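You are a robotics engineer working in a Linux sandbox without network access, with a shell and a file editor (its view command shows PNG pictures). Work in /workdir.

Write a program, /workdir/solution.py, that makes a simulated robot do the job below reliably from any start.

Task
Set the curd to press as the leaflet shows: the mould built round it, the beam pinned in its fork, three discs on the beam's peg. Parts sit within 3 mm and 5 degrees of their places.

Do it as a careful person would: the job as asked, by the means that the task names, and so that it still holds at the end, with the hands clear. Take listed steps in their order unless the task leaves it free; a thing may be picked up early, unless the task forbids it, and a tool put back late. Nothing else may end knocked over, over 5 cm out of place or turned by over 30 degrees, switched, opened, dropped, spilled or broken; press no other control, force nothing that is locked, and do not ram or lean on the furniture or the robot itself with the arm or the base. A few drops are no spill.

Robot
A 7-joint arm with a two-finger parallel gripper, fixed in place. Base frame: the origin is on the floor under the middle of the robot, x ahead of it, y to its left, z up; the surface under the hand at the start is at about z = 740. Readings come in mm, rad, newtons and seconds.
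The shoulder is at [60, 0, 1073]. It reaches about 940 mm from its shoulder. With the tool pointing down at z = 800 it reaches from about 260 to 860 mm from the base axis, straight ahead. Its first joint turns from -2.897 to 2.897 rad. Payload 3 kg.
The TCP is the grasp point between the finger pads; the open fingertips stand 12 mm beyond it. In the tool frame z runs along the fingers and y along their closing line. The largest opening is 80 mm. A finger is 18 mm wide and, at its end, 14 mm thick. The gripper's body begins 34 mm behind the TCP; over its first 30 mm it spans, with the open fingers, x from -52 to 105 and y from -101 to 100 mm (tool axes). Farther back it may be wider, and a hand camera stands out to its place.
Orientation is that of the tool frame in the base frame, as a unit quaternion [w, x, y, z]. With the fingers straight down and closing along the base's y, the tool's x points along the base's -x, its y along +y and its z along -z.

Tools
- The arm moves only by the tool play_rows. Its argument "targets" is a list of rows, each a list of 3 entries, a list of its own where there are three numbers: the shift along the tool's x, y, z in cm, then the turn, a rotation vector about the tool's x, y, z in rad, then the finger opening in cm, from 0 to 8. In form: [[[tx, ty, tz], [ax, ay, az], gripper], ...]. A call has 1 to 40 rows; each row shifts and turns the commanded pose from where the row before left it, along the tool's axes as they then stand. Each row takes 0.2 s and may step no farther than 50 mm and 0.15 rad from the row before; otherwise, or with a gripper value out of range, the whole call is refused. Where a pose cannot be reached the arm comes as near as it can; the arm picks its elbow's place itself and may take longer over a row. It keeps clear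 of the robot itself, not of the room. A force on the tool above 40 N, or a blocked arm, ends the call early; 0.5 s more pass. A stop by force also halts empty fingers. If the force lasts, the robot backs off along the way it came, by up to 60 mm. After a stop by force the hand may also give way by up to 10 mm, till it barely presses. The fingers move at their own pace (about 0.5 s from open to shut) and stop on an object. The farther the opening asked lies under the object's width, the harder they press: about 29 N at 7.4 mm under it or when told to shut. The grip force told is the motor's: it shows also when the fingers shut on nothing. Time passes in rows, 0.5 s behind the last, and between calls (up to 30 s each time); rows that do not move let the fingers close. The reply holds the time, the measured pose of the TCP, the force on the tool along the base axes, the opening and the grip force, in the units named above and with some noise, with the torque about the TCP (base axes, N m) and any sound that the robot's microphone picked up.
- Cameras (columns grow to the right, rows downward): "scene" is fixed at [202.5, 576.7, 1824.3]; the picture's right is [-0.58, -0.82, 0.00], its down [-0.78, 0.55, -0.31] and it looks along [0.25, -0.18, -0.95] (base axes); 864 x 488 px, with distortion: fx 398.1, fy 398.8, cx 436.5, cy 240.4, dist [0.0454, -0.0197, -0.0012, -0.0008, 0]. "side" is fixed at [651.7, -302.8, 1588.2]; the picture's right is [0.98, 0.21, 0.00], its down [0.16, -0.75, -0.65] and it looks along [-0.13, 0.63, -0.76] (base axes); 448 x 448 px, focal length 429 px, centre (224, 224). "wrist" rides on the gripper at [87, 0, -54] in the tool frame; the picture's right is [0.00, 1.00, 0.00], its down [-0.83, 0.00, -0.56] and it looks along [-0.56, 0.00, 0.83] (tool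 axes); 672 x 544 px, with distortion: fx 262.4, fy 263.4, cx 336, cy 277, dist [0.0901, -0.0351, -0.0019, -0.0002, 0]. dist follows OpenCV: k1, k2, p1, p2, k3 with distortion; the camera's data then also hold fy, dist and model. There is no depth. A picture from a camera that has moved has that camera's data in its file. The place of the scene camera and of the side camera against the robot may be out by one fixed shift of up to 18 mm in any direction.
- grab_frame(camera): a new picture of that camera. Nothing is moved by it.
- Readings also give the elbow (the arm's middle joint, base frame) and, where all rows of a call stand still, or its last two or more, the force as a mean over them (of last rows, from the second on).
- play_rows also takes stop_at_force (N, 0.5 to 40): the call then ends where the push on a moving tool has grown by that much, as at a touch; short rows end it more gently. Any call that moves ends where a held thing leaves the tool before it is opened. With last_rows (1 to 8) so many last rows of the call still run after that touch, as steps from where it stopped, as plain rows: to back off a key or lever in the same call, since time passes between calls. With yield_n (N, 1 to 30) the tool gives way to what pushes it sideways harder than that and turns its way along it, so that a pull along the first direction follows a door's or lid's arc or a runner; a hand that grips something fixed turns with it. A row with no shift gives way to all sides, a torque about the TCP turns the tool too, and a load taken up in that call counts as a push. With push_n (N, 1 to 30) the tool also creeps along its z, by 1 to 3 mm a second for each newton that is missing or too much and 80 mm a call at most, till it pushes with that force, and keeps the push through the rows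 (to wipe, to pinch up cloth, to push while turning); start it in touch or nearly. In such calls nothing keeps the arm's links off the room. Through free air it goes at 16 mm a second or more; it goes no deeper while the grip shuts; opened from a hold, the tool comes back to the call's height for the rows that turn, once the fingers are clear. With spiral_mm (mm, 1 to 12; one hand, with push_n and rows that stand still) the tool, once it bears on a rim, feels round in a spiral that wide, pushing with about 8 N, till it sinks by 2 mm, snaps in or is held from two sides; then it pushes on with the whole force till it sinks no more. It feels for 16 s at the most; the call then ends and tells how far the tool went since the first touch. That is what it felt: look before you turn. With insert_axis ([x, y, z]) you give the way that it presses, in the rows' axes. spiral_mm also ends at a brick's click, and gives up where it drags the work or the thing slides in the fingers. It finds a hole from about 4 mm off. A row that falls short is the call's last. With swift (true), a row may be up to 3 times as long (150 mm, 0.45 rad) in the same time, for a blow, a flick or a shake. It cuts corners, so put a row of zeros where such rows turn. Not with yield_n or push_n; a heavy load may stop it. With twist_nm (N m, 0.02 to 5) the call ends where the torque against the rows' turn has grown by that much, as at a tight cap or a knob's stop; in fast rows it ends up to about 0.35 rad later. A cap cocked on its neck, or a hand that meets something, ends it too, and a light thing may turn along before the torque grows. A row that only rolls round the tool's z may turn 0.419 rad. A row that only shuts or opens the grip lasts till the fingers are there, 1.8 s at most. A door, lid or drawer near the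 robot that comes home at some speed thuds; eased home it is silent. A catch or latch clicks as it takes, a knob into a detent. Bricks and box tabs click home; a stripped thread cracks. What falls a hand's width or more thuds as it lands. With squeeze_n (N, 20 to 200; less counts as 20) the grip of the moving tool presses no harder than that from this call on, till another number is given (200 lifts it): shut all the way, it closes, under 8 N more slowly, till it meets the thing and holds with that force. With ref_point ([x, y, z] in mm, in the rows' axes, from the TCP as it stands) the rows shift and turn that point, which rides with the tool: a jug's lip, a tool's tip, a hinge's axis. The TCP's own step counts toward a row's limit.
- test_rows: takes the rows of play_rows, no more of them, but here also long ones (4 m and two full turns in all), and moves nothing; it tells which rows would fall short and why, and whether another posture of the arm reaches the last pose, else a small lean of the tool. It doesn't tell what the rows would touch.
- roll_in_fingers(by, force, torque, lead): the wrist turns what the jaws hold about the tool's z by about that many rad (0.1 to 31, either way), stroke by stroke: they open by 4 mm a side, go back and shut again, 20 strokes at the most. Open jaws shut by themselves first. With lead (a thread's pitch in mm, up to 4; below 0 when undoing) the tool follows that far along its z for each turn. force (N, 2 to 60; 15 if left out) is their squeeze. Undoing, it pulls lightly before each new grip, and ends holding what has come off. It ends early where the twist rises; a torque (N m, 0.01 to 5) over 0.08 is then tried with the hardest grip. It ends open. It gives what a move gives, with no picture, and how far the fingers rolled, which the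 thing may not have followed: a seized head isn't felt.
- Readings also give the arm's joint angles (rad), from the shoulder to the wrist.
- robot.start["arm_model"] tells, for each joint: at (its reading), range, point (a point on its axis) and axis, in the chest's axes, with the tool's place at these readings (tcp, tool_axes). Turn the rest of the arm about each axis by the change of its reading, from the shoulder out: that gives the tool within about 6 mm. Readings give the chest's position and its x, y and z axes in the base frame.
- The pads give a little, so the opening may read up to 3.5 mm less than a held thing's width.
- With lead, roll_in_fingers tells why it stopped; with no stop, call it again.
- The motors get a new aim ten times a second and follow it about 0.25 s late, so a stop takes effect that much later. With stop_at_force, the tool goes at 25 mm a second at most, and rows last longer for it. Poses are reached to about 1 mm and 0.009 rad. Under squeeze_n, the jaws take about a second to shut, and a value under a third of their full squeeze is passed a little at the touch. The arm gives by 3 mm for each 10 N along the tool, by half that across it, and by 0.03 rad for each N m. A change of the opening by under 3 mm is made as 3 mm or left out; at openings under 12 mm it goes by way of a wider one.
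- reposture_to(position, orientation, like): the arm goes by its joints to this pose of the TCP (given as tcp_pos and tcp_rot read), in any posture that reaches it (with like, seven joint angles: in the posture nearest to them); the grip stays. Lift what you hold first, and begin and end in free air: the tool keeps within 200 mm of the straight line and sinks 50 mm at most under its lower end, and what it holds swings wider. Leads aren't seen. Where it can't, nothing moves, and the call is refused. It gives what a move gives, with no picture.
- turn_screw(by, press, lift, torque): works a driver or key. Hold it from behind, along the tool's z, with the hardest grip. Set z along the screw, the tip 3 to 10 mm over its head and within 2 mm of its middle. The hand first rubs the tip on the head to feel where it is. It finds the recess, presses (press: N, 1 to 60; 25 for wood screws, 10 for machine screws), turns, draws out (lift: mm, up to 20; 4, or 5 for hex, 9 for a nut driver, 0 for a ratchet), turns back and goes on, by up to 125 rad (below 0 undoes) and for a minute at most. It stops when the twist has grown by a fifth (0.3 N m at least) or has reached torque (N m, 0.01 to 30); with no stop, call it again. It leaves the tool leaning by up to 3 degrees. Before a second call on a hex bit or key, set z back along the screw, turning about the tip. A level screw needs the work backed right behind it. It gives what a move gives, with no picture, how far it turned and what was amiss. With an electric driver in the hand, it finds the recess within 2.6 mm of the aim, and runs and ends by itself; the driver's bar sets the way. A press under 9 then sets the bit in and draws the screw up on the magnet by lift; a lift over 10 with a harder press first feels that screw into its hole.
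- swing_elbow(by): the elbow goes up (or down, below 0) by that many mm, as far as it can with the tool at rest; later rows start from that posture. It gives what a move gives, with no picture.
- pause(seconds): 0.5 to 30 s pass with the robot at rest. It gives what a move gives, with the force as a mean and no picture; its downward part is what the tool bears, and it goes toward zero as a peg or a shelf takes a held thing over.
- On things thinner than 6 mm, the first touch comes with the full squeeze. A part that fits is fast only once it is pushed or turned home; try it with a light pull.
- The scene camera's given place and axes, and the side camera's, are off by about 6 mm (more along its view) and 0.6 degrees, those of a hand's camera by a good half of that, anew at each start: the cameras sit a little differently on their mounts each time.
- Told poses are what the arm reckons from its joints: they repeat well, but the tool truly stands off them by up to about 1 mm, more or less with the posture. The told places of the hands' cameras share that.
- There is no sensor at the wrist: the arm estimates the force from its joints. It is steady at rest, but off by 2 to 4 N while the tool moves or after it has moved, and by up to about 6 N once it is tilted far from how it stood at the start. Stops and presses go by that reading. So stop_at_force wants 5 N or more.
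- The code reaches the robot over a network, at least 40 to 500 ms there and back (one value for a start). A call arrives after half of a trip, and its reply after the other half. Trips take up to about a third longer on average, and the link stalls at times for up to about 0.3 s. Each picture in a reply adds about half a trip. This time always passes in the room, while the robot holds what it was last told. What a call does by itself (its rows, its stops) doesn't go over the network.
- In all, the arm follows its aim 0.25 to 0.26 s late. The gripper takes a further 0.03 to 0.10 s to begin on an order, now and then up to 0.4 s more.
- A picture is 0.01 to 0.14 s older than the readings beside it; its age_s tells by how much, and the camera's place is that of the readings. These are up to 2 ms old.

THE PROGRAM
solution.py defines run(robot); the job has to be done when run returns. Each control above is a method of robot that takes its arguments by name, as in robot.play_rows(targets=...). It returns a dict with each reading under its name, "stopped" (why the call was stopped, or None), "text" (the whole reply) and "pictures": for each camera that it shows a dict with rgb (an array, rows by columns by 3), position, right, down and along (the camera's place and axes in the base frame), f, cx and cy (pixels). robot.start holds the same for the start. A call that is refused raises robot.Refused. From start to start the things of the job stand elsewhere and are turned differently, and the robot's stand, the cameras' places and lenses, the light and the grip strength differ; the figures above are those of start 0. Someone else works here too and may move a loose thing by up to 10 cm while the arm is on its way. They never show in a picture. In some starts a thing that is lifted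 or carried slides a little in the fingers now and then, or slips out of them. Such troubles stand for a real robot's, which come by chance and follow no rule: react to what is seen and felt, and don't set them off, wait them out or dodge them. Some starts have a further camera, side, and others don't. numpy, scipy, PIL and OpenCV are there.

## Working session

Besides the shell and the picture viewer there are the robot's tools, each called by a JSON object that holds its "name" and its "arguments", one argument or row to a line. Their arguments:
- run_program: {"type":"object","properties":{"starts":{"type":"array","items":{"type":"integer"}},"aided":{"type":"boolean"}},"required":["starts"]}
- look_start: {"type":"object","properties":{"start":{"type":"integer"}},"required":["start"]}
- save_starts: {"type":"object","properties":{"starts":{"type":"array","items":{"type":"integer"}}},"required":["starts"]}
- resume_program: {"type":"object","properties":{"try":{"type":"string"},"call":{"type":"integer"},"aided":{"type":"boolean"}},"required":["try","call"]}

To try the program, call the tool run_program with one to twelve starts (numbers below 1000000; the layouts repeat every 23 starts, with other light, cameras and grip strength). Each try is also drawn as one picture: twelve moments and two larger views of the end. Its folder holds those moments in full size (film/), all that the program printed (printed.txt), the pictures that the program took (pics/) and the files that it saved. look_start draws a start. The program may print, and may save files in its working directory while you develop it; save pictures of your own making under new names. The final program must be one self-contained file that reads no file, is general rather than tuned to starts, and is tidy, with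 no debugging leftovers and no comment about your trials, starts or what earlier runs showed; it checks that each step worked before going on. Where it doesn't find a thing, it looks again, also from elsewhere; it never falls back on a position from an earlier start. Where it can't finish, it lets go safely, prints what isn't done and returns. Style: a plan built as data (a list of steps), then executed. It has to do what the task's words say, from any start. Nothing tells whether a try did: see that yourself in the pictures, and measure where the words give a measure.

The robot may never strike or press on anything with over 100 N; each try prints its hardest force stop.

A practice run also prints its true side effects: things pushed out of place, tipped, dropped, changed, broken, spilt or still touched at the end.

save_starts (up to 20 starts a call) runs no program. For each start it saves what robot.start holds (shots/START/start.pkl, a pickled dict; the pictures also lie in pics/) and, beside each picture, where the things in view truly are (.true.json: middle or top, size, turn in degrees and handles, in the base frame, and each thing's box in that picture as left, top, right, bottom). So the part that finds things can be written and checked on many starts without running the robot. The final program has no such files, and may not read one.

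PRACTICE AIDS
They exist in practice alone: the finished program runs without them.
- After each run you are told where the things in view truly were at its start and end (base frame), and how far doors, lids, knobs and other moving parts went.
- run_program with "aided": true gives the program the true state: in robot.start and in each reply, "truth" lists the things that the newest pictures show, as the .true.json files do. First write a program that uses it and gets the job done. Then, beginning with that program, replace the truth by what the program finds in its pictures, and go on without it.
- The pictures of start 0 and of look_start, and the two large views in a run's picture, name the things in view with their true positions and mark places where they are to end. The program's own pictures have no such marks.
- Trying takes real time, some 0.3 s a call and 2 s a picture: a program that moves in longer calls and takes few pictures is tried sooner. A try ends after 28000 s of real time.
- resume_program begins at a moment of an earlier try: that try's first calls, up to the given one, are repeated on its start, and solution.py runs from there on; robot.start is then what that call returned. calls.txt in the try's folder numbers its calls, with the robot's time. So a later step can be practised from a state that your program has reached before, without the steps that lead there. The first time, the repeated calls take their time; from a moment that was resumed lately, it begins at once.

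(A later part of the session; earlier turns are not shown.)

```bash
cd /workdir && cat src/a_geo.py src/b_parts.py src/c_view.py
```

```text
from contextlib import suppress
from itertools import dropwhile, islice, product

import cv2
import numpy as np
from scipy.spatial import cKDTree
from scipy.spatial.transform import Rotation

# ---------------------------------------------------------------- poses (4 x 4 matrices, mm and rad)

X, Y, UP = np.eye(3)


def unit(v):
    v = np.asarray(v, float)
    return v / np.maximum(np.linalg.norm(v, axis=-1, keepdims=True), 1e-12)


def wrap(angle, period=2 * np.pi):
    return (angle + period / 2) % period - period / 2


def frame(pos=(0, 0, 0), rot=(0, 0, 0)):
    """Pose from a position and a rotation vector or matrix."""
    T = np.eye(4)
    rot = np.asarray(rot, float)
    T[:3, :3] = rot if rot.ndim == 2 else cv2.Rodrigues(rot)[0]
    T[:3, 3] = pos
    return T


def flat(x, y, z, yaw=0.0):
    return frame((x, y, z), (0, 0, yaw))


def inv(T):
    return frame(-T[:3, :3].T @ T[:3, 3], T[:3, :3].T)


def apply(T, points):
    return np.asarray(points, float) @ T[:3, :3].T + T[:3, 3]


def rotvec(R):
    return Rotation.from_matrix(R[:3, :3]).as_rotvec()


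def yaw_of(T):
    return np.arctan2(T[1, 0] - T[0, 1], T[0, 0] + T[1, 1])


def shifted(T, by):
    return frame(T[:3, 3] + by, T[:3, :3])


def raised(T, dz):
    return shifted(T, (0, 0, dz))


def nudged(T, step):
    """T moved by step[:3] and turned about its own origin by step[3:], both in the outer axes."""
    return frame(T[:3, 3] + step[:3], frame(rot=step[3:])[:3, :3] @ T[:3, :3])


def offset(T, ref):
    """The step by which ref has to be nudged to become T."""
    return np.r_[T[:3, 3] - ref[:3, 3], rotvec(T[:3, :3] @ ref[:3, :3].T)]


# ---------------------------------------------------------------- shapes


class Round:
    """A cylinder or cone from `foot` along a coordinate axis."""

    def __init__(self, foot, length, radius, top_radius=None, axis=2):
        self.foot, self.length = np.array(foot, float), length
        self.radii = (radius, radius if top_radius is None else top_radius)
        self.axis, self.u, self.v = np.roll(np.eye(3), -axis, 0)

    def depth(self, P):
        """Signed distance, below zero inside."""
        d = P - self.foot
        h = d @ self.axis
        radius = np.interp(h, (0, self.length), self.radii)
        return outside(np.stack([np.hypot(d @ self.u, d @ self.v) - radius,
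                                 np.abs(h - self.length / 2) - self.length / 2], -1))

    def rims(self):
        """Points, tangents and two cross directions of both end circles."""
        for h, radius in zip((0, self.length), self.radii):
            a = np.linspace(0, 2 * np.pi, int(np.clip(round(radius / 2) * 6, 24, 72)), endpoint=False)
            out = np.outer(np.cos(a), self.u) + np.outer(np.sin(a), self.v)
            yield self.foot + h * self.axis + radius * out, np.cross(self.axis, out), out, self.axis + 0 * out

    def outline(self, eye):
        """Points and tangents of the two side lines seen from `eye`."""
        d = eye - self.foot
        radius, slope = self.radii[0], (self.radii[1] - self.radii[0]) / self.length
        ratio = (radius + slope * (d @ self.axis)) / max(np.hypot(d @ self.u, d @ self.v), 1e-6)
        h = np.linspace(0.1, 0.9, int(self.length / 2.5) + 2) * self.length
        for side in (-1, 1) if abs(ratio) < 1 else ():
            a = np.arctan2(d @ self.v, d @ self.u) + side * np.arccos(ratio)
            out = np.cos(a) * self.u + np.sin(a) * self.v
            line = self.axis + slope * out
            yield self.foot + radius * out + np.outer(h, line), unit(line) + 0 * h[:, None]

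    def entry(self, eye, rays, shrink):
        """Where each ray enters and leaves, in ray lengths."""
        e = eye - self.foot
        eu, ev, eh = e @ self.u, e @ self.v, e @ self.axis
        du, dv, dh = rays @ self.u, rays @ self.v, rays @ self.axis + 1e-9
        a, b = du * du + dv * dv + 1e-9, eu * du + ev * dv
        disc = b * b - a * (eu * eu + ev * ev - (min(self.radii) - shrink) ** 2)
        root = np.sqrt(np.maximum(disc, 0))
        h0, h1 = (shrink - eh) / dh, (self.length - shrink - eh) / dh
        return (np.maximum((-b - root) / a, np.minimum(h0, h1)),
                np.where(disc > 0, np.minimum((root - b) / a, np.maximum(h0, h1)), -np.inf))


def outside(q):
    return np.linalg.norm(np.maximum(q, 0), axis=-1) + np.minimum(q.max(-1), 0)


class Shape:
    """Boxes (x0, x1, y0, y1, z0, z1) and rounds, less round holes."""

    def __init__(self, boxes=(), rounds=(), holes=(), spacing=3.0):
        spans = np.sort(np.array(boxes, float).reshape(-1, 3, 2), 2)
        self.lo, self.hi = spans[:, :, 0], spans[:, :, 1]
        self.rounds, self.holes, self.spacing = list(rounds), list(holes), spacing
        lines = list(self.lines())
        P, tangent, u, v = (np.vstack(part) for part in zip(*lines))
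        line = np.concatenate([np.full(len(found[0]), i) for i, found in enumerate(lines)])
        filled = sum(self.depth(P + 0.2 * (a * u + b * v)) < 0 for a in (-1, 1) for b in (-1, 1))
        sharp = filled % 2 == 1
        self.points, self.tangents, self.line = P[sharp], tangent[sharp], line[sharp]
        self.convex = filled[sharp] == 1
        self.bounds = np.array([P.min(0), P.max(0)])
        self.centre = self.bounds.mean(0)
        self.radius = np.linalg.norm(P - self.centre, axis=1).max()

    def lines(self):
        for lo, hi in zip(self.lo, self.hi):
            for k in range(3):
                along, u, v = np.roll(np.eye(3), -k, 0)
                n = max(2, int(round((hi[k] - lo[k]) / self.spacing)))
                steps = (np.arange(n)[:, None] + 0.5) / n * along
                for corner in (0 * u, u, v, u + v):
                    yield lo + (steps + corner) * (hi - lo), along + 0 * steps, u + 0 * steps, v + 0 * steps
        for piece in self.rounds + self.holes:
            yield from piece.rims()

    def depth(self, P, solid=False):
        """Signed distance of points from the surface, below zero inside; `solid` fills the holes."""
        d = np.full(len(P), np.inf)
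        if len(self.lo):
            d = outside(np.abs(P[:, None] - (self.lo + self.hi) / 2) - (self.hi - self.lo) / 2).min(1)
        for piece in self.rounds:
            d = np.minimum(d, piece.depth(P))
        for hole in () if solid else self.holes:
            d = np.maximum(d, -hole.depth(P))
        return d

    def edges(self, eye):
        """Points, tangents, line numbers and convexity of all creases and of the outlines seen from `eye`."""
        parts = [(self.points, self.tangents, self.line, self.convex)]
        for piece in self.rounds:
            for P, tangent in piece.outline(eye):
                parts.append((P, tangent, np.full(len(P), 1000 + len(parts)), np.ones(len(P), bool)))
        return [np.concatenate(part) for part in zip(*parts)]

    def hit(self, eye, rays, shrink=0.0):
        """How many ray lengths from `eye` each ray meets the shape; inf where it misses."""
        first = np.full(len(rays), np.inf)
        aim = self.centre - eye
        near = np.flatnonzero((unit(rays) @ aim) ** 2 > aim @ aim - self.radius ** 2)
        rays, spans = rays[near], []
        for lo, hi in zip(self.lo + shrink, self.hi - shrink):
            a, b = (lo - eye)[:, None] / (rays.T + 1e-9), (hi - eye)[:, None] / (rays.T + 1e-9)
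            spans.append((np.minimum(a, b).max(0), np.maximum(a, b).min(0)))
        spans += [piece.entry(eye, rays, shrink) for piece in self.rounds]
        for enter, leave in spans:
            first[near] = np.minimum(first[near], np.where((enter < leave) & (enter > 0), enter, np.inf))
        return first


class Cushion(Shape):
    """A box with rounded edges, which shows nothing but its outline."""

    def __init__(self, box, rounding):
        super().__init__([box])
        inward = np.tile((rounding, -rounding), 3)
        self.rounding, self.core, self.body = rounding, Shape([box + inward]), Shape([box + 0.3 * inward])

    def edges(self, eye):
        core = self.core
        out = unit(np.cross(core.tangents, core.points - eye))
        P = core.points + self.rounding * out * np.sign((out * (core.points - core.centre)).sum(1))[:, None]
        on_outline = core.depth(P) > 0.999 * self.rounding
        return P[on_outline], core.tangents[on_outline], core.line[on_outline], core.convex[on_outline]

    def hit(self, eye, rays, shrink=0.0):
        return self.body.hit(eye, rays, shrink)


class Group:
    """Several shapes that keep their places to each other, in the frame `pose`."""

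    def __init__(self, bodies, pose):
        self.parts = [(shape, inv(pose) @ T) for shape, T in bodies]

    def edges(self, eye):
        found = []
        for i, (shape, T) in enumerate(self.parts):
            P, tangents, line, convex = shape.edges(apply(inv(T), eye))
            found.append((apply(T, P), tangents @ T[:3, :3].T, line + 2000 * i, convex))
        return [np.concatenate(part) for part in zip(*found)]

    def hit(self, eye, rays, shrink=0.0):
        return np.min([shape.hit(apply(inv(T), eye), rays @ T[:3, :3], shrink) for shape, T in self.parts], 0)


def gap(shape, pose, other, other_pose, far):
    """The least distance between two shapes, below zero if they overlap; at most `far`."""
    apart = pose[:3, :3] @ shape.centre + pose[:3, 3] - other_pose[:3, :3] @ other.centre - other_pose[:3, 3]
    if apart @ apart > (shape.radius + other.radius + far) ** 2:
        return far
    T = inv(other_pose) @ pose
    for a, b, into in ((shape, other, T), (other, shape, inv(T))):
        P = apply(into, a.points)
        P = P[((P > b.bounds[0] - far) & (P < b.bounds[1] + far)).all(1)]
        if len(P):
            far = min(far, b.depth(P, solid=True).min())
    return far


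# ---------------------------------------------------------------- the kit
# The press's frame has its origin on the table under the middle of the plinth, x from the post toward
# the discs and y away from the beaker. A part's frame is turned as the part lies in the finished press.


def both(box, axis):
    """A box and its mirror image."""
    mirror = list(box)
    mirror[2 * axis], mirror[2 * axis + 1] = -box[2 * axis + 1], -box[2 * axis]
    return [box, tuple(mirror)]


class Kind:
    """A sort of thing. It looks the same after 1 / `symmetry` of a turn (None: any); `patch` has its colour."""

    def __init__(self, name, shape, colour, symmetry=1, patch=None):
        self.name, self.shape, self.colour, self.patch = name, shape, colour, patch or shape
        self.round, self.symmetry = symmetry is None, symmetry or 1
        low, high = self.patch.bounds
        P = np.random.default_rng(0).uniform(low, high, (4000, 3))
        self.core = P[self.patch.depth(P, solid=True) < -1][:150]


TABLE_Z = 740.0
PLINTH_Z, RECESS_Y, RECESS_Z = 56.0, -93.6, 6.0
HINGE = np.array([-160.2, 0, 184.3])
FORK_HALF, FORK_TOP = 20.3, 203.0
GROOVE_X, GROOVE_Z, FLOOR_Z, SLOT_Y = 49.0, 5.5, 12.4, 32.0
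CURD_H, LID_H, SPIGOT_H, PEG_H, DISC_H = 44.0, 30.0, 12.5, 42.3, 12.0
BEAM_H, BEAM_HOLE, BEAM_PEG_X, BEAM_PEG_H = 21.8, np.array([-145.0, 0, 11.5]), 140.0, 45.5
PIN_SHANK = 45.0
RACK_SLOTS, RACK_FLOOR = (-57, -19, 19, 57), 6.0
CRADLE, REST_HOLE = flat(30, -23.3, 22), np.array([-25.0, 0, 18.0])

PRESS = Kind("press", Shape(
    [(-189.8, 100, -125, 70, 0, 13.8), (-81.8, 81.8, -61.8, 61.8, 13.8, PLINTH_Z),
     *both((76, 81.8, -61.8, 61.8, PLINTH_Z, 62.4), 0), (-76, 76, 56, 61.8, PLINTH_Z, 62.4),
     *both((20.5, 76, -61.8, -56, PLINTH_Z, 62.4), 0), (-178, -142.3, -FORK_HALF, FORK_HALF, 13.8, 172.5),
     *both((-178, -142.3, 8.7, FORK_HALF, 172.5, FORK_TOP), 1)],
    [Round((x, y, 13.8), 0.6, 3.8) for x in (-178, 90) for y in (-113, 58)],
    [Round((0, RECESS_Y, RECESS_Z), 13.8 - RECESS_Z, 23.7),
     Round(HINGE - (0, FORK_HALF, 0), 2 * FORK_HALF, 4.2, axis=1)], spacing=4.0), "wood")
BEAKER = Kind("beaker", Shape([], [Round((0, 0, 0), 44, 21.8, 26)], [Round((0, 0, 3), 41, 19.8, 23.5)]), "blue", None)
DRAIN = Kind("drain board", Shape(
    [(-75, 75, -55, 55, 0, GROOVE_Z), (-44.6, 44.6, -45.4, 45.4, GROOVE_Z, FLOOR_Z),
     *both((53.4, 69, -45.4, 45.4, GROOVE_Z, FLOOR_Z), 0), *both((-69, 69, 45.4, 49, GROOVE_Z, FLOOR_Z), 1),
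     *both((69, 75, -55, 55, GROOVE_Z, 24.2), 0),
     (-69, 69, 49, 55, GROOVE_Z, 24.2), *both((9, 69, -55, -49, GROOVE_Z, 24.2), 0),
     (-9, 9, -55, -49, GROOVE_Z, FLOOR_Z), (-9, 9, -77.8, -55, 4, 10.4),
     *both((9, 13, -77.8, -55, 4, 18.3), 0)]), "pine")
SHORT = Kind("short board", Shape(
    [(-45, 45, -4, 4, 0, 35.8), (-27.45, 27.45, -4, 4, 35.8, 66.2), *both((36.55, 45, -4, 4, 35.8, 66.2), 0)],
    spacing=2.0), "brown", 2)
LONG = Kind("long board", Shape(
    [(-63, 63, -4, 4, 30, 59.3), (-44.5, 44.5, -4, 4, 0, 30), *both((53.5, 63, -4, 4, 0, 30), 0)],
    spacing=2.0), "pine", 2)
CURD = Kind("curd", Cushion((-41.9, 41.9, -25, 25, 0.2, 43.3), 5.6), "cloth", 2)
LID = Kind("pressing board", Shape([(-44, 44, -27, 27, 0, 12)], [Round((0, 0, 12), LID_H - 12, 14)],
                                   [Round((0, 0, 16), LID_H - 16, 7.2)]), "pine", 2)
PEG = Kind("pressing peg", Shape([], [Round((0, 0, 0), SPIGOT_H, 5.8),
                                      Round((0, 0, SPIGOT_H), PEG_H - SPIGOT_H, 10.8)]), "brown", None)
BEAM = Kind("beam", Shape([(-160, 160, -8, 8, 0, BEAM_H)],
                          [Round((BEAM_PEG_X, 0, BEAM_H), BEAM_PEG_H - 4, 5),
                           Round((BEAM_PEG_X, 0, BEAM_H + BEAM_PEG_H - 4), 4, 4.9, 3.6)],
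                          [Round(BEAM_HOLE - (0, 8, 0), 16, 4.3, axis=1)]), "pine")
KNOB = [Round((0, -19.2, 0), 2.2, 7.8, 9.5, axis=1), Round((0, -17, 0), 15.9, 9.5, axis=1)]
PIN = Kind("hinge pin", Shape([], [*KNOB, Round((0, -1.1, 0), PIN_SHANK - 1.9, 3.7, axis=1),
                                   Round((0, PIN_SHANK - 3, 0), 3, 3.6, 2.0, axis=1)]), "red", patch=Shape([], KNOB))
DISC = Kind("disc", Shape([], [Round((0, 0, 0), DISC_H, 25.9)], [Round((0, 0, 0), DISC_H, 6)]), "iron", None)
RACK = Kind("board rack", Shape(
    [(-72, 72, -71.4, 71.4, 0, RACK_FLOOR), *both((64.3, 72, -71.4, 71.4, RACK_FLOOR, 19.3), 0),
     (-64.3, 64.3, -14.1, 14.1, RACK_FLOOR, 19.3), *both((-64.3, 64.3, 23.9, 52.1, RACK_FLOOR, 19.3), 1),
     *both((-64.3, 64.3, 61.9, 71.4, RACK_FLOOR, 19.3), 1)], spacing=4.0), "wood", 2)
REST = Kind("pin rest", Shape(
    [(-50, 50, -22, 22, 0, 17.8), (21.2, 25.1, -22, 22, 17.8, 23.7), (34.9, 38.8, -22, 22, 17.8, 23.7),
     (25.3, 34.7, -43.7, -22, 0, 12.7)], [], [Round(REST_HOLE - (0, 0, 13), 12.8, 8)]), "brown")
LEAFLET = Kind("leaflet", Shape([(-211, 211, 0, 3, 0, 300)], spacing=10.0), "paper")
LEAFLET_LEAN = frame((0, 0, 3), (-0.52, 0, 0))
CONTENTS = {RACK: [(kind, flat(0, y, RACK_FLOOR)) for kind, y in zip((SHORT, SHORT, LONG, LONG), RACK_SLOTS)],
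            REST: [(PIN, CRADLE)]}


def lowest(shape, pose):
    return (shape.points @ pose[2, :3]).min() + pose[2, 3]


def lying(kind, *turns):
    """The kind's poses on a level surface at height 0 when it is turned by each of the rotation vectors (degrees)."""
< truncated lines 326-331 >
...ES = {
    BEAKER: [UPRIGHT, *lying(BEAKER, (0, 84.5, 0), (0, 180, 0))],
    DRAIN: [UPRIGHT],
    SHORT: [UPRIGHT, *lying(SHORT, (0, 90, 0), (90, 0, 0))],
    LONG: [UPRIGHT, *lying(LONG, (0, 90, 0), (90, 0, 0))],
    CURD: [UPRIGHT],
    LID: [UPRIGHT, *lying(LID, (0, 90, 0), (0, 180, 0))],
    PEG: [UPRIGHT, *lying(PEG, (0, 90, 0), (0, 180, 0))],
    BEAM: [UPRIGHT],
    PIN: lying(PIN, (-7.6, 0, 0), (90, 0, 0)),
    DISC: [UPRIGHT, *lying(DISC, (0, 90, 0))],
}


class Body:
    """A thing in the room with its believed pose. `built` is the step that has brought it to its `goal`,
    `holder` the thing that it stands in, and `parked` tells that it has been put aside."""

    def __init__(self, kind, pose, built=None, holder=None):
        self.kind, self.shape, self.pose, self.goal = kind, kind.shape, pose, pose
        self.built, self.holder, self.parked = built, holder, False

    def __iter__(self):
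        return iter((self.shape, self.pose))

    @property
    def middle(self):
        return apply(self.pose, self.shape.centre)


# ---------------------------------------------------------------- pictures and model fits

CAMERA = frame((87, 0, -54), Rotation.from_matrix(
    [[0, -0.8267, -0.5627], [1, 0, 0], [0, -0.5627, 0.8267]]).as_matrix())
FINGER = Shape([(-9.5, 9.5, 0, 14.5, -8, 12), (-10.5, 10.5, 1, 20, -20, -8), (-11.5, 11.5, 1, 27, -35, -20)],
               spacing=4.0)
FINGER_MASK = Shape([(-10.7, 10.7, -1.5, 15.5, -10, 12.8), (-12, 12, 0, 22, -24, -6), (-13.5, 13.5, 0, 31, -40, -19)])
PALM = Shape([(-19, 19, -102, 102, -48, -34), (-24, 24, -102, 102, -70, -48), (-29, 29, -102, 102, -104, -70),
              (-40, 40, -90, 90, -150, -104), (-52, -19, -16.5, 16.5, -84, -45), (73, 110, -13, 13, -86, -48),
              (29, 73, -7, 7, -104, -68)], spacing=7.0)
PALM_MASK = Shape([(-19, 19.5, -103, 103, -100, -33)])
HALF_TURN = flat(0, 0, 0, np.pi)
EDGE_FLOOR = 0.02

# Each colour as ranges of warmth (log red over blue), greenness and log brightness, relative to the table's.
ANY = (-9, 9)
COLOURS = {
    "table": ((-0.2, 0.16), (-0.06, 0.06), ANY),
    "blue": ((-9, -0.22), ANY, ANY),
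    "wood": ((0.48, 9), (-0.15, 0.115), ANY),
    "pine": ((0.56, 9), (0.022, 0.115), ANY),
    "brown": ((0.42, 9), (-0.15, 0.02), (-9, 0.1)),
    "cloth": ((0.3, 0.62), (0.022, 0.1), (-0.75, 9)),
    "iron": ((0.15, 0.42), (-0.045, 0.03), (-9, -0.22)),
    "red": ((0.5, 9), (-9, -0.19), ANY),
    "paper": ((0.2, 0.55), (-0.04, 0.04), (-0.3, 9)),
}
COLOUR_BLUR = (0.08, 0.02, 0.15)


def hand_bodies(tool, width, palm=PALM, finger=FINGER):
    return [(palm, tool)] + [(finger, tool @ side @ flat(0, width / 2, 0)) for side in (np.eye(4), HALF_TURN)]


def table_colour(views):
    """Log colour of the table: the bluest large area of the pictures."""
    logs = np.log(np.vstack([view.rgb[::6, ::6].reshape(-1, 3) for view in views]) + 8)
    blueness = logs[:, 2] - logs[:, 0]
    return np.median(logs[np.abs(blueness - np.percentile(blueness, 90)) < 0.08], axis=0)


def told_pose(picture):
    axes = np.array([picture[k] for k in ("right", "down", "along")], float).T
    return frame(picture["position"], Rotation.from_matrix(axes).as_matrix())


class View:
    """One picture with its camera. `mount` is the camera's true pose in the frame it is told to have,
    and `bias` is how far its told place is from where the arm's readings put it."""

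    def __init__(self, picture, width=None, mount=None, table=None, bias=(0, 0, 0)):
        self.rgb = cv2.GaussianBlur(np.asarray(picture["rgb"], np.float32), (0, 0), 0.6)
        self.told = shifted(told_pose(picture), np.negative(bias))
        self.focal = np.array([picture["f"], picture.get("fy", picture["f"])], float)
        self.middle = np.array([picture["cx"], picture["cy"]], float) - 0.5
        self.dist = np.array(picture.get("dist", np.zeros(5)), float)
        self.size = np.array(self.rgb.shape[1::-1])
        self.width, self.tool = width, self.told @ inv(CAMERA)
        self.hand = [] if width is None else hand_bodies(self.tool, width, PALM_MASK, FINGER_MASK)
        self.table, self.maps = table, {}
        self.set_mount(np.eye(4) if mount is None else mount)

    def set_mount(self, mount):
        self.pose = self.told @ mount
        self.eye = self.pose[:3, 3]

    def correct(self, skew):
        """Move the camera and the hand from where they were told to be to where they are."""
        self.pose, self.tool = skew @ self.pose, skew @ self.tool
        self.eye, self.hand = self.pose[:3, 3], [(shape, skew @ T) for shape, T in self.hand]

    def project(self, P):
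        """Pixels of points; points behind or far beside the camera land far outside the picture."""
        local = (P - self.eye) @ self.pose[:3, :3]
        xy = local[..., :2] / np.maximum(local[..., 2:], 1e-3)
        x, y = xy[..., 0], xy[..., 1]
        r2 = np.minimum(x * x + y * y, 3.0)
        k1, k2, p1, p2, k3 = self.dist
        gain = 1 + r2 * (k1 + r2 * (k2 + r2 * k3))
        x, y = np.clip(x, -9, 9), np.clip(y, -9, 9)
        bent = np.stack([x * gain + 2 * p1 * x * y + p2 * (r2 + 2 * x * x),
                         y * gain + 2 * p2 * x * y + p1 * (r2 + 2 * y * y)], -1)
        return bent * self.focal + self.middle

    def rays(self, pixels):
        norm = (np.asarray(pixels, float).reshape(-1, 1, 2) - self.middle) / self.focal
        xy = cv2.undistortPoints(norm, np.eye(3), self.dist).reshape(-1, 2)
        return np.c_[xy, np.ones(len(xy))] @ self.pose[:3, :3].T

    def inside(self, pixels, margin=4):
        return ((pixels > margin) & (pixels < self.size - 1 - margin)).all(-1)

    def sample(self, pixels, image=None):
        """Interpolated values at an array of pixels."""
        image = self.rgb if image is None else image
        count = pixels[..., 0].size
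        grid = np.zeros((-(-max(count, 1) // 1024) * 1024, 2), np.float32)
        grid[:count] = pixels.reshape(-1, 2)
        values = cv2.remap(image, grid.reshape(-1, 1024, 2), None, cv2.INTER_LINEAR, borderMode=cv2.BORDER_REPLICATE)
        return values.reshape(len(grid), -1)[:count].reshape(pixels.shape[:-1] + image.shape[2:])

    def colour(self, name):
        """How well each pixel has the named colour, from 0 to 1."""
        if name not in self.maps:
            red, green, blue = cv2.split(np.log(cv2.GaussianBlur(self.rgb, (0, 0), 0.8) + 8) - np.float32(self.table))
            fit = np.ones_like(red)
            features = (red - blue, green - (red + blue) / 2, (red + green + blue) / 3)
            for value, (low, high), blur in zip(features, COLOURS[name], COLOUR_BLUR):
                fit *= np.clip(np.minimum(value - low, high - value) / blur + 0.5, 0, 1)
            self.maps[name] = fit
        return self.maps[name]

    def cover(self, bodies):
        """For each pixel, the height at which it shows one of the bodies or the hand; 0 where it shows none."""
        grid = np.mgrid[1:self.size[0]:3, 1:self.size[1]:3].T
        rays, length = self.rays(grid), np.full(grid[..., 0].size, np.inf)
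        for shape, T in list(bodies) + self.hand:
            length = np.minimum(length, shape.hit(apply(inv(T), self.eye), rays @ T[:3, :3], -1.5))
        heights = np.where(np.isfinite(length), self.eye[2] + np.minimum(length, 1e4) * rays[:, 2], 0)
        return cv2.resize(np.float32(heights).reshape(grid.shape[:2]), tuple(self.size), interpolation=cv2.INTER_NEAREST)

    def sees(self, P, bodies):
        """Which points lie in the picture with none of the bodies, nor the hand, before them."""
        free = self.inside(self.project(P))
        for shape, T in list(bodies) + self.hand:
            ahead = np.flatnonzero(free)
            back = inv(T)
            free[ahead] = shape.hit(apply(back, self.eye), (P[ahead] - self.eye) @ T[:3, :3], 0.25) > 1
        return free

    def normals(self, P, tangents):
        """Pixels of edge points and the unit normals of the edges there."""
        pixels = self.project(P)
        along = unit(self.project(P + 0.1 * tangents) - pixels)
        return pixels, np.stack([-along[..., 1], along[..., 0]], -1)

    def contrast(self, pixels, normals, line, reach):
        """Edge strength across each point at half-pixel steps, pooled with its neighbours on the line."""
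        steps = np.arange(-2 * reach - 2, 2 * reach + 3) / 2
        across = pixels[:, None] + steps[:, None] * normals[:, None]
        along = (normals[:, ::-1] * (1, -1))[:, None]
        profile = sum(self.sample(across + k * along) for k in (-1.2, 0, 1.2)) / 3
        slope = profile[:, 2:] - profile[:, :-2]
        pooled, count = slope.copy(), np.ones(len(slope))
        joined = np.flatnonzero((line[1:] == line[:-1]) & (np.linalg.norm(np.diff(pixels, axis=0), axis=1) < 16))
        for a, b in ((joined, joined + 1), (joined + 1, joined)):
            pooled[a] += slope[b]
            count[a] += 1
        level = profile.mean((1, 2)) + 40
        return steps[1:-1], np.linalg.norm(pooled, axis=2) / (count * level)[:, None]

    def find_edges(self, pixels, normals, line, reach):
        """Offset (px) to the most likely picture edge along each normal, and a weight for it."""
        steps, strength = self.contrast(pixels, normals, line, reach)
        left, mid, right = strength[:, :-2], strength[:, 1:-1], strength[:, 2:]
        trust = np.clip(mid / EDGE_FLOOR - 1, 0, None)
        trust = np.where((mid >= left) & (mid > right), trust / (trust + 2), 0)
        best = (trust * np.exp(-0.5 * (steps[1:-1] / (0.6 * reach)) ** 2)).argmax(1)
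        a, b, c, trust = (values[np.arange(len(best)), best] for values in (left, mid, right, trust))
        return steps[1:-1][best] + np.clip(0.25 * (a - c) / np.minimum(a - 2 * b + c, -1e-9), -0.25, 0.25), trust


class Still(View):
    """The newest of some views with only the edges that stand still in all: those of the hand and of what it holds."""

    def __init__(self, views):
        vars(self).update(vars(views[-1]), views=views)

    def contrast(self, *where):
        steps, strengths = zip(*(view.contrast(*where) for view in self.views))
        return steps[0], np.min(strengths, 0)


ON_TABLE = (20, 20, 0.3, 0.002, 0.002, 0.3)
EDGE_WEIGHT = 0.2  # Neighbouring edge points err together, so each counts for less.


def visible_edges(view, shape, pose, others):
    """The shape's edge points (in its own frame) that the view shows, with tangents, lines and weights."""
    P, tangents, line, convex = shape.edges(apply(inv(pose), view.eye))
    world = apply(pose, P)
    seen = view.sees(world, [(shape, pose), *others])
    across = 1 - (unit(world - view.eye) * (tangents @ pose[:3, :3].T)).sum(1) ** 2
    seen &= across > 0.06
    return P[seen], tangents[seen], line[seen], np.where(convex, 1.0, 0.25)[seen] * np.minimum(1.5 * across[seen], 1)


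def edge_terms(view, pose, edges, reach):
    """Places of the edge points, their misfits (px), weights, and the misfits' change per mm of shift."""
    P, tangents, line, weight = edges
    P = apply(pose, P)
    pixels, normals = view.normals(P, tangents @ pose[:3, :3].T)
    misfit, trust = view.find_edges(pixels, normals, line, reach)
    slope = ((view.project(P[:, None] + 0.05 * np.eye(3)) - pixels[:, None]) * normals[:, None]).sum(2) / 0.05
    return P, misfit, EDGE_WEIGHT * weight * trust / (1 + (misfit / (0.45 * reach)) ** 2) ** 2, slope


def refine(shape, start, views, others, spread=ON_TABLE, reaches=(6, 4, 3, 2, 2), axes=None, prior=None):
    """Fit a shape's edges to the pictures. `spread` is how far the pose may be from the prior, along `axes`."""
    turn = np.kron(np.eye(2), np.eye(3) if axes is None else axes[:3, :3])
    stiffness = turn @ np.diag(1 / np.square(spread)) @ turn.T
    pose, prior, edges = start, start if prior is None else prior, []
    for i, reach in enumerate(reaches):
        if i in (0, len(reaches) - 2):
            edges = [visible_edges(view, shape, pose, others) for view in views]
        H, g = stiffness.copy(), -stiffness @ offset(pose, prior)
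        for view, seen in zip(views, edges):
            if len(seen[0]) > 3:
                P, misfit, weight, slope = edge_terms(view, pose, seen, reach)
                J = np.c_[slope, np.cross(P - pose[:3, 3], slope)]
                H += J.T @ (J * weight[:, None])
                g += J.T @ (weight * misfit)
        pose = nudged(pose, np.linalg.solve(H, g))
    return pose


def support(shape, pose, views, others, slack=1.0, upright=1.0):
    """The share of the shape's visible edges that the pictures confirm, and how many points were visible.
    Edges that run up the picture count `upright` times as much as those across it."""
    found = total = 0.0
    for view in views:
        P, tangents, line, weight = visible_edges(view, shape, pose, others)
        if len(P) > 3:
            pixels, normals = view.normals(apply(pose, P), tangents @ pose[:3, :3].T)
            misfit, trust = view.find_edges(pixels, normals, line, int(slack) + 1)
            weight = weight * (upright + (1 - upright) * np.abs(normals[:, 1]))
            found += (weight * np.minimum(2 * trust, 1) * (np.abs(misfit) < slack)).sum()
            total += weight.sum()
    return found / max(total, 1), total


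def colour_share(kind, pose, views, others):
    """The share of a thing's visible surface that has its colour, and how many points were visible."""
    shares = []
    for view in views:
        eye, rays = apply(inv(pose), view.eye), kind.core - apply(inv(pose), view.eye)
        surface = apply(pose, eye + rays * np.minimum(kind.patch.hit(eye, rays), 1)[:, None])
        surface = surface[view.sees(surface, [(kind.shape, pose), *others])]
        shares.extend(view.sample(view.project(surface), view.colour(kind.colour)))
    return (np.mean(shares) if shares else 0.0), len(shares)


def calibrate(shape, pose, views, others, mount):
    """Fit a fixed shape's pose together with the way the hand camera sits on its mount."""
    stiffness = np.diag(1 / np.square((20, 20, 0.15, 0.001, 0.001, 0.3, 3, 3, 3, 0.01, 0.01, 0.01)))
    prior = flat(*pose[:2, 3], TABLE_Z, yaw_of(pose))
    for reach in (8, 7, 6, 5, 4, 3, 3, 2, 2, 2):
        H, g = stiffness.copy(), -stiffness @ np.r_[offset(pose, prior), offset(mount, np.eye(4))]
        for view in views:
            view.set_mount(mount)
            seen = visible_edges(view, shape, pose, others)
            if len(seen[0]) > 3:
                P, misfit, weight, slope = edge_terms(view, pose, seen, reach)
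                local = slope @ view.pose[:3, :3]
                J = np.c_[slope, np.cross(P - pose[:3, 3], slope), -local, -np.cross(apply(inv(view.pose), P), local)]
                H += J.T @ (J * weight[:, None])
                g += J.T @ (weight * misfit)
        step = np.linalg.solve(H, g)
        pose, mount = nudged(pose, step[:6]), mount @ frame(step[6:9], step[9:])
    for view in views:
        view.set_mount(mount)
    return pose, mount
```

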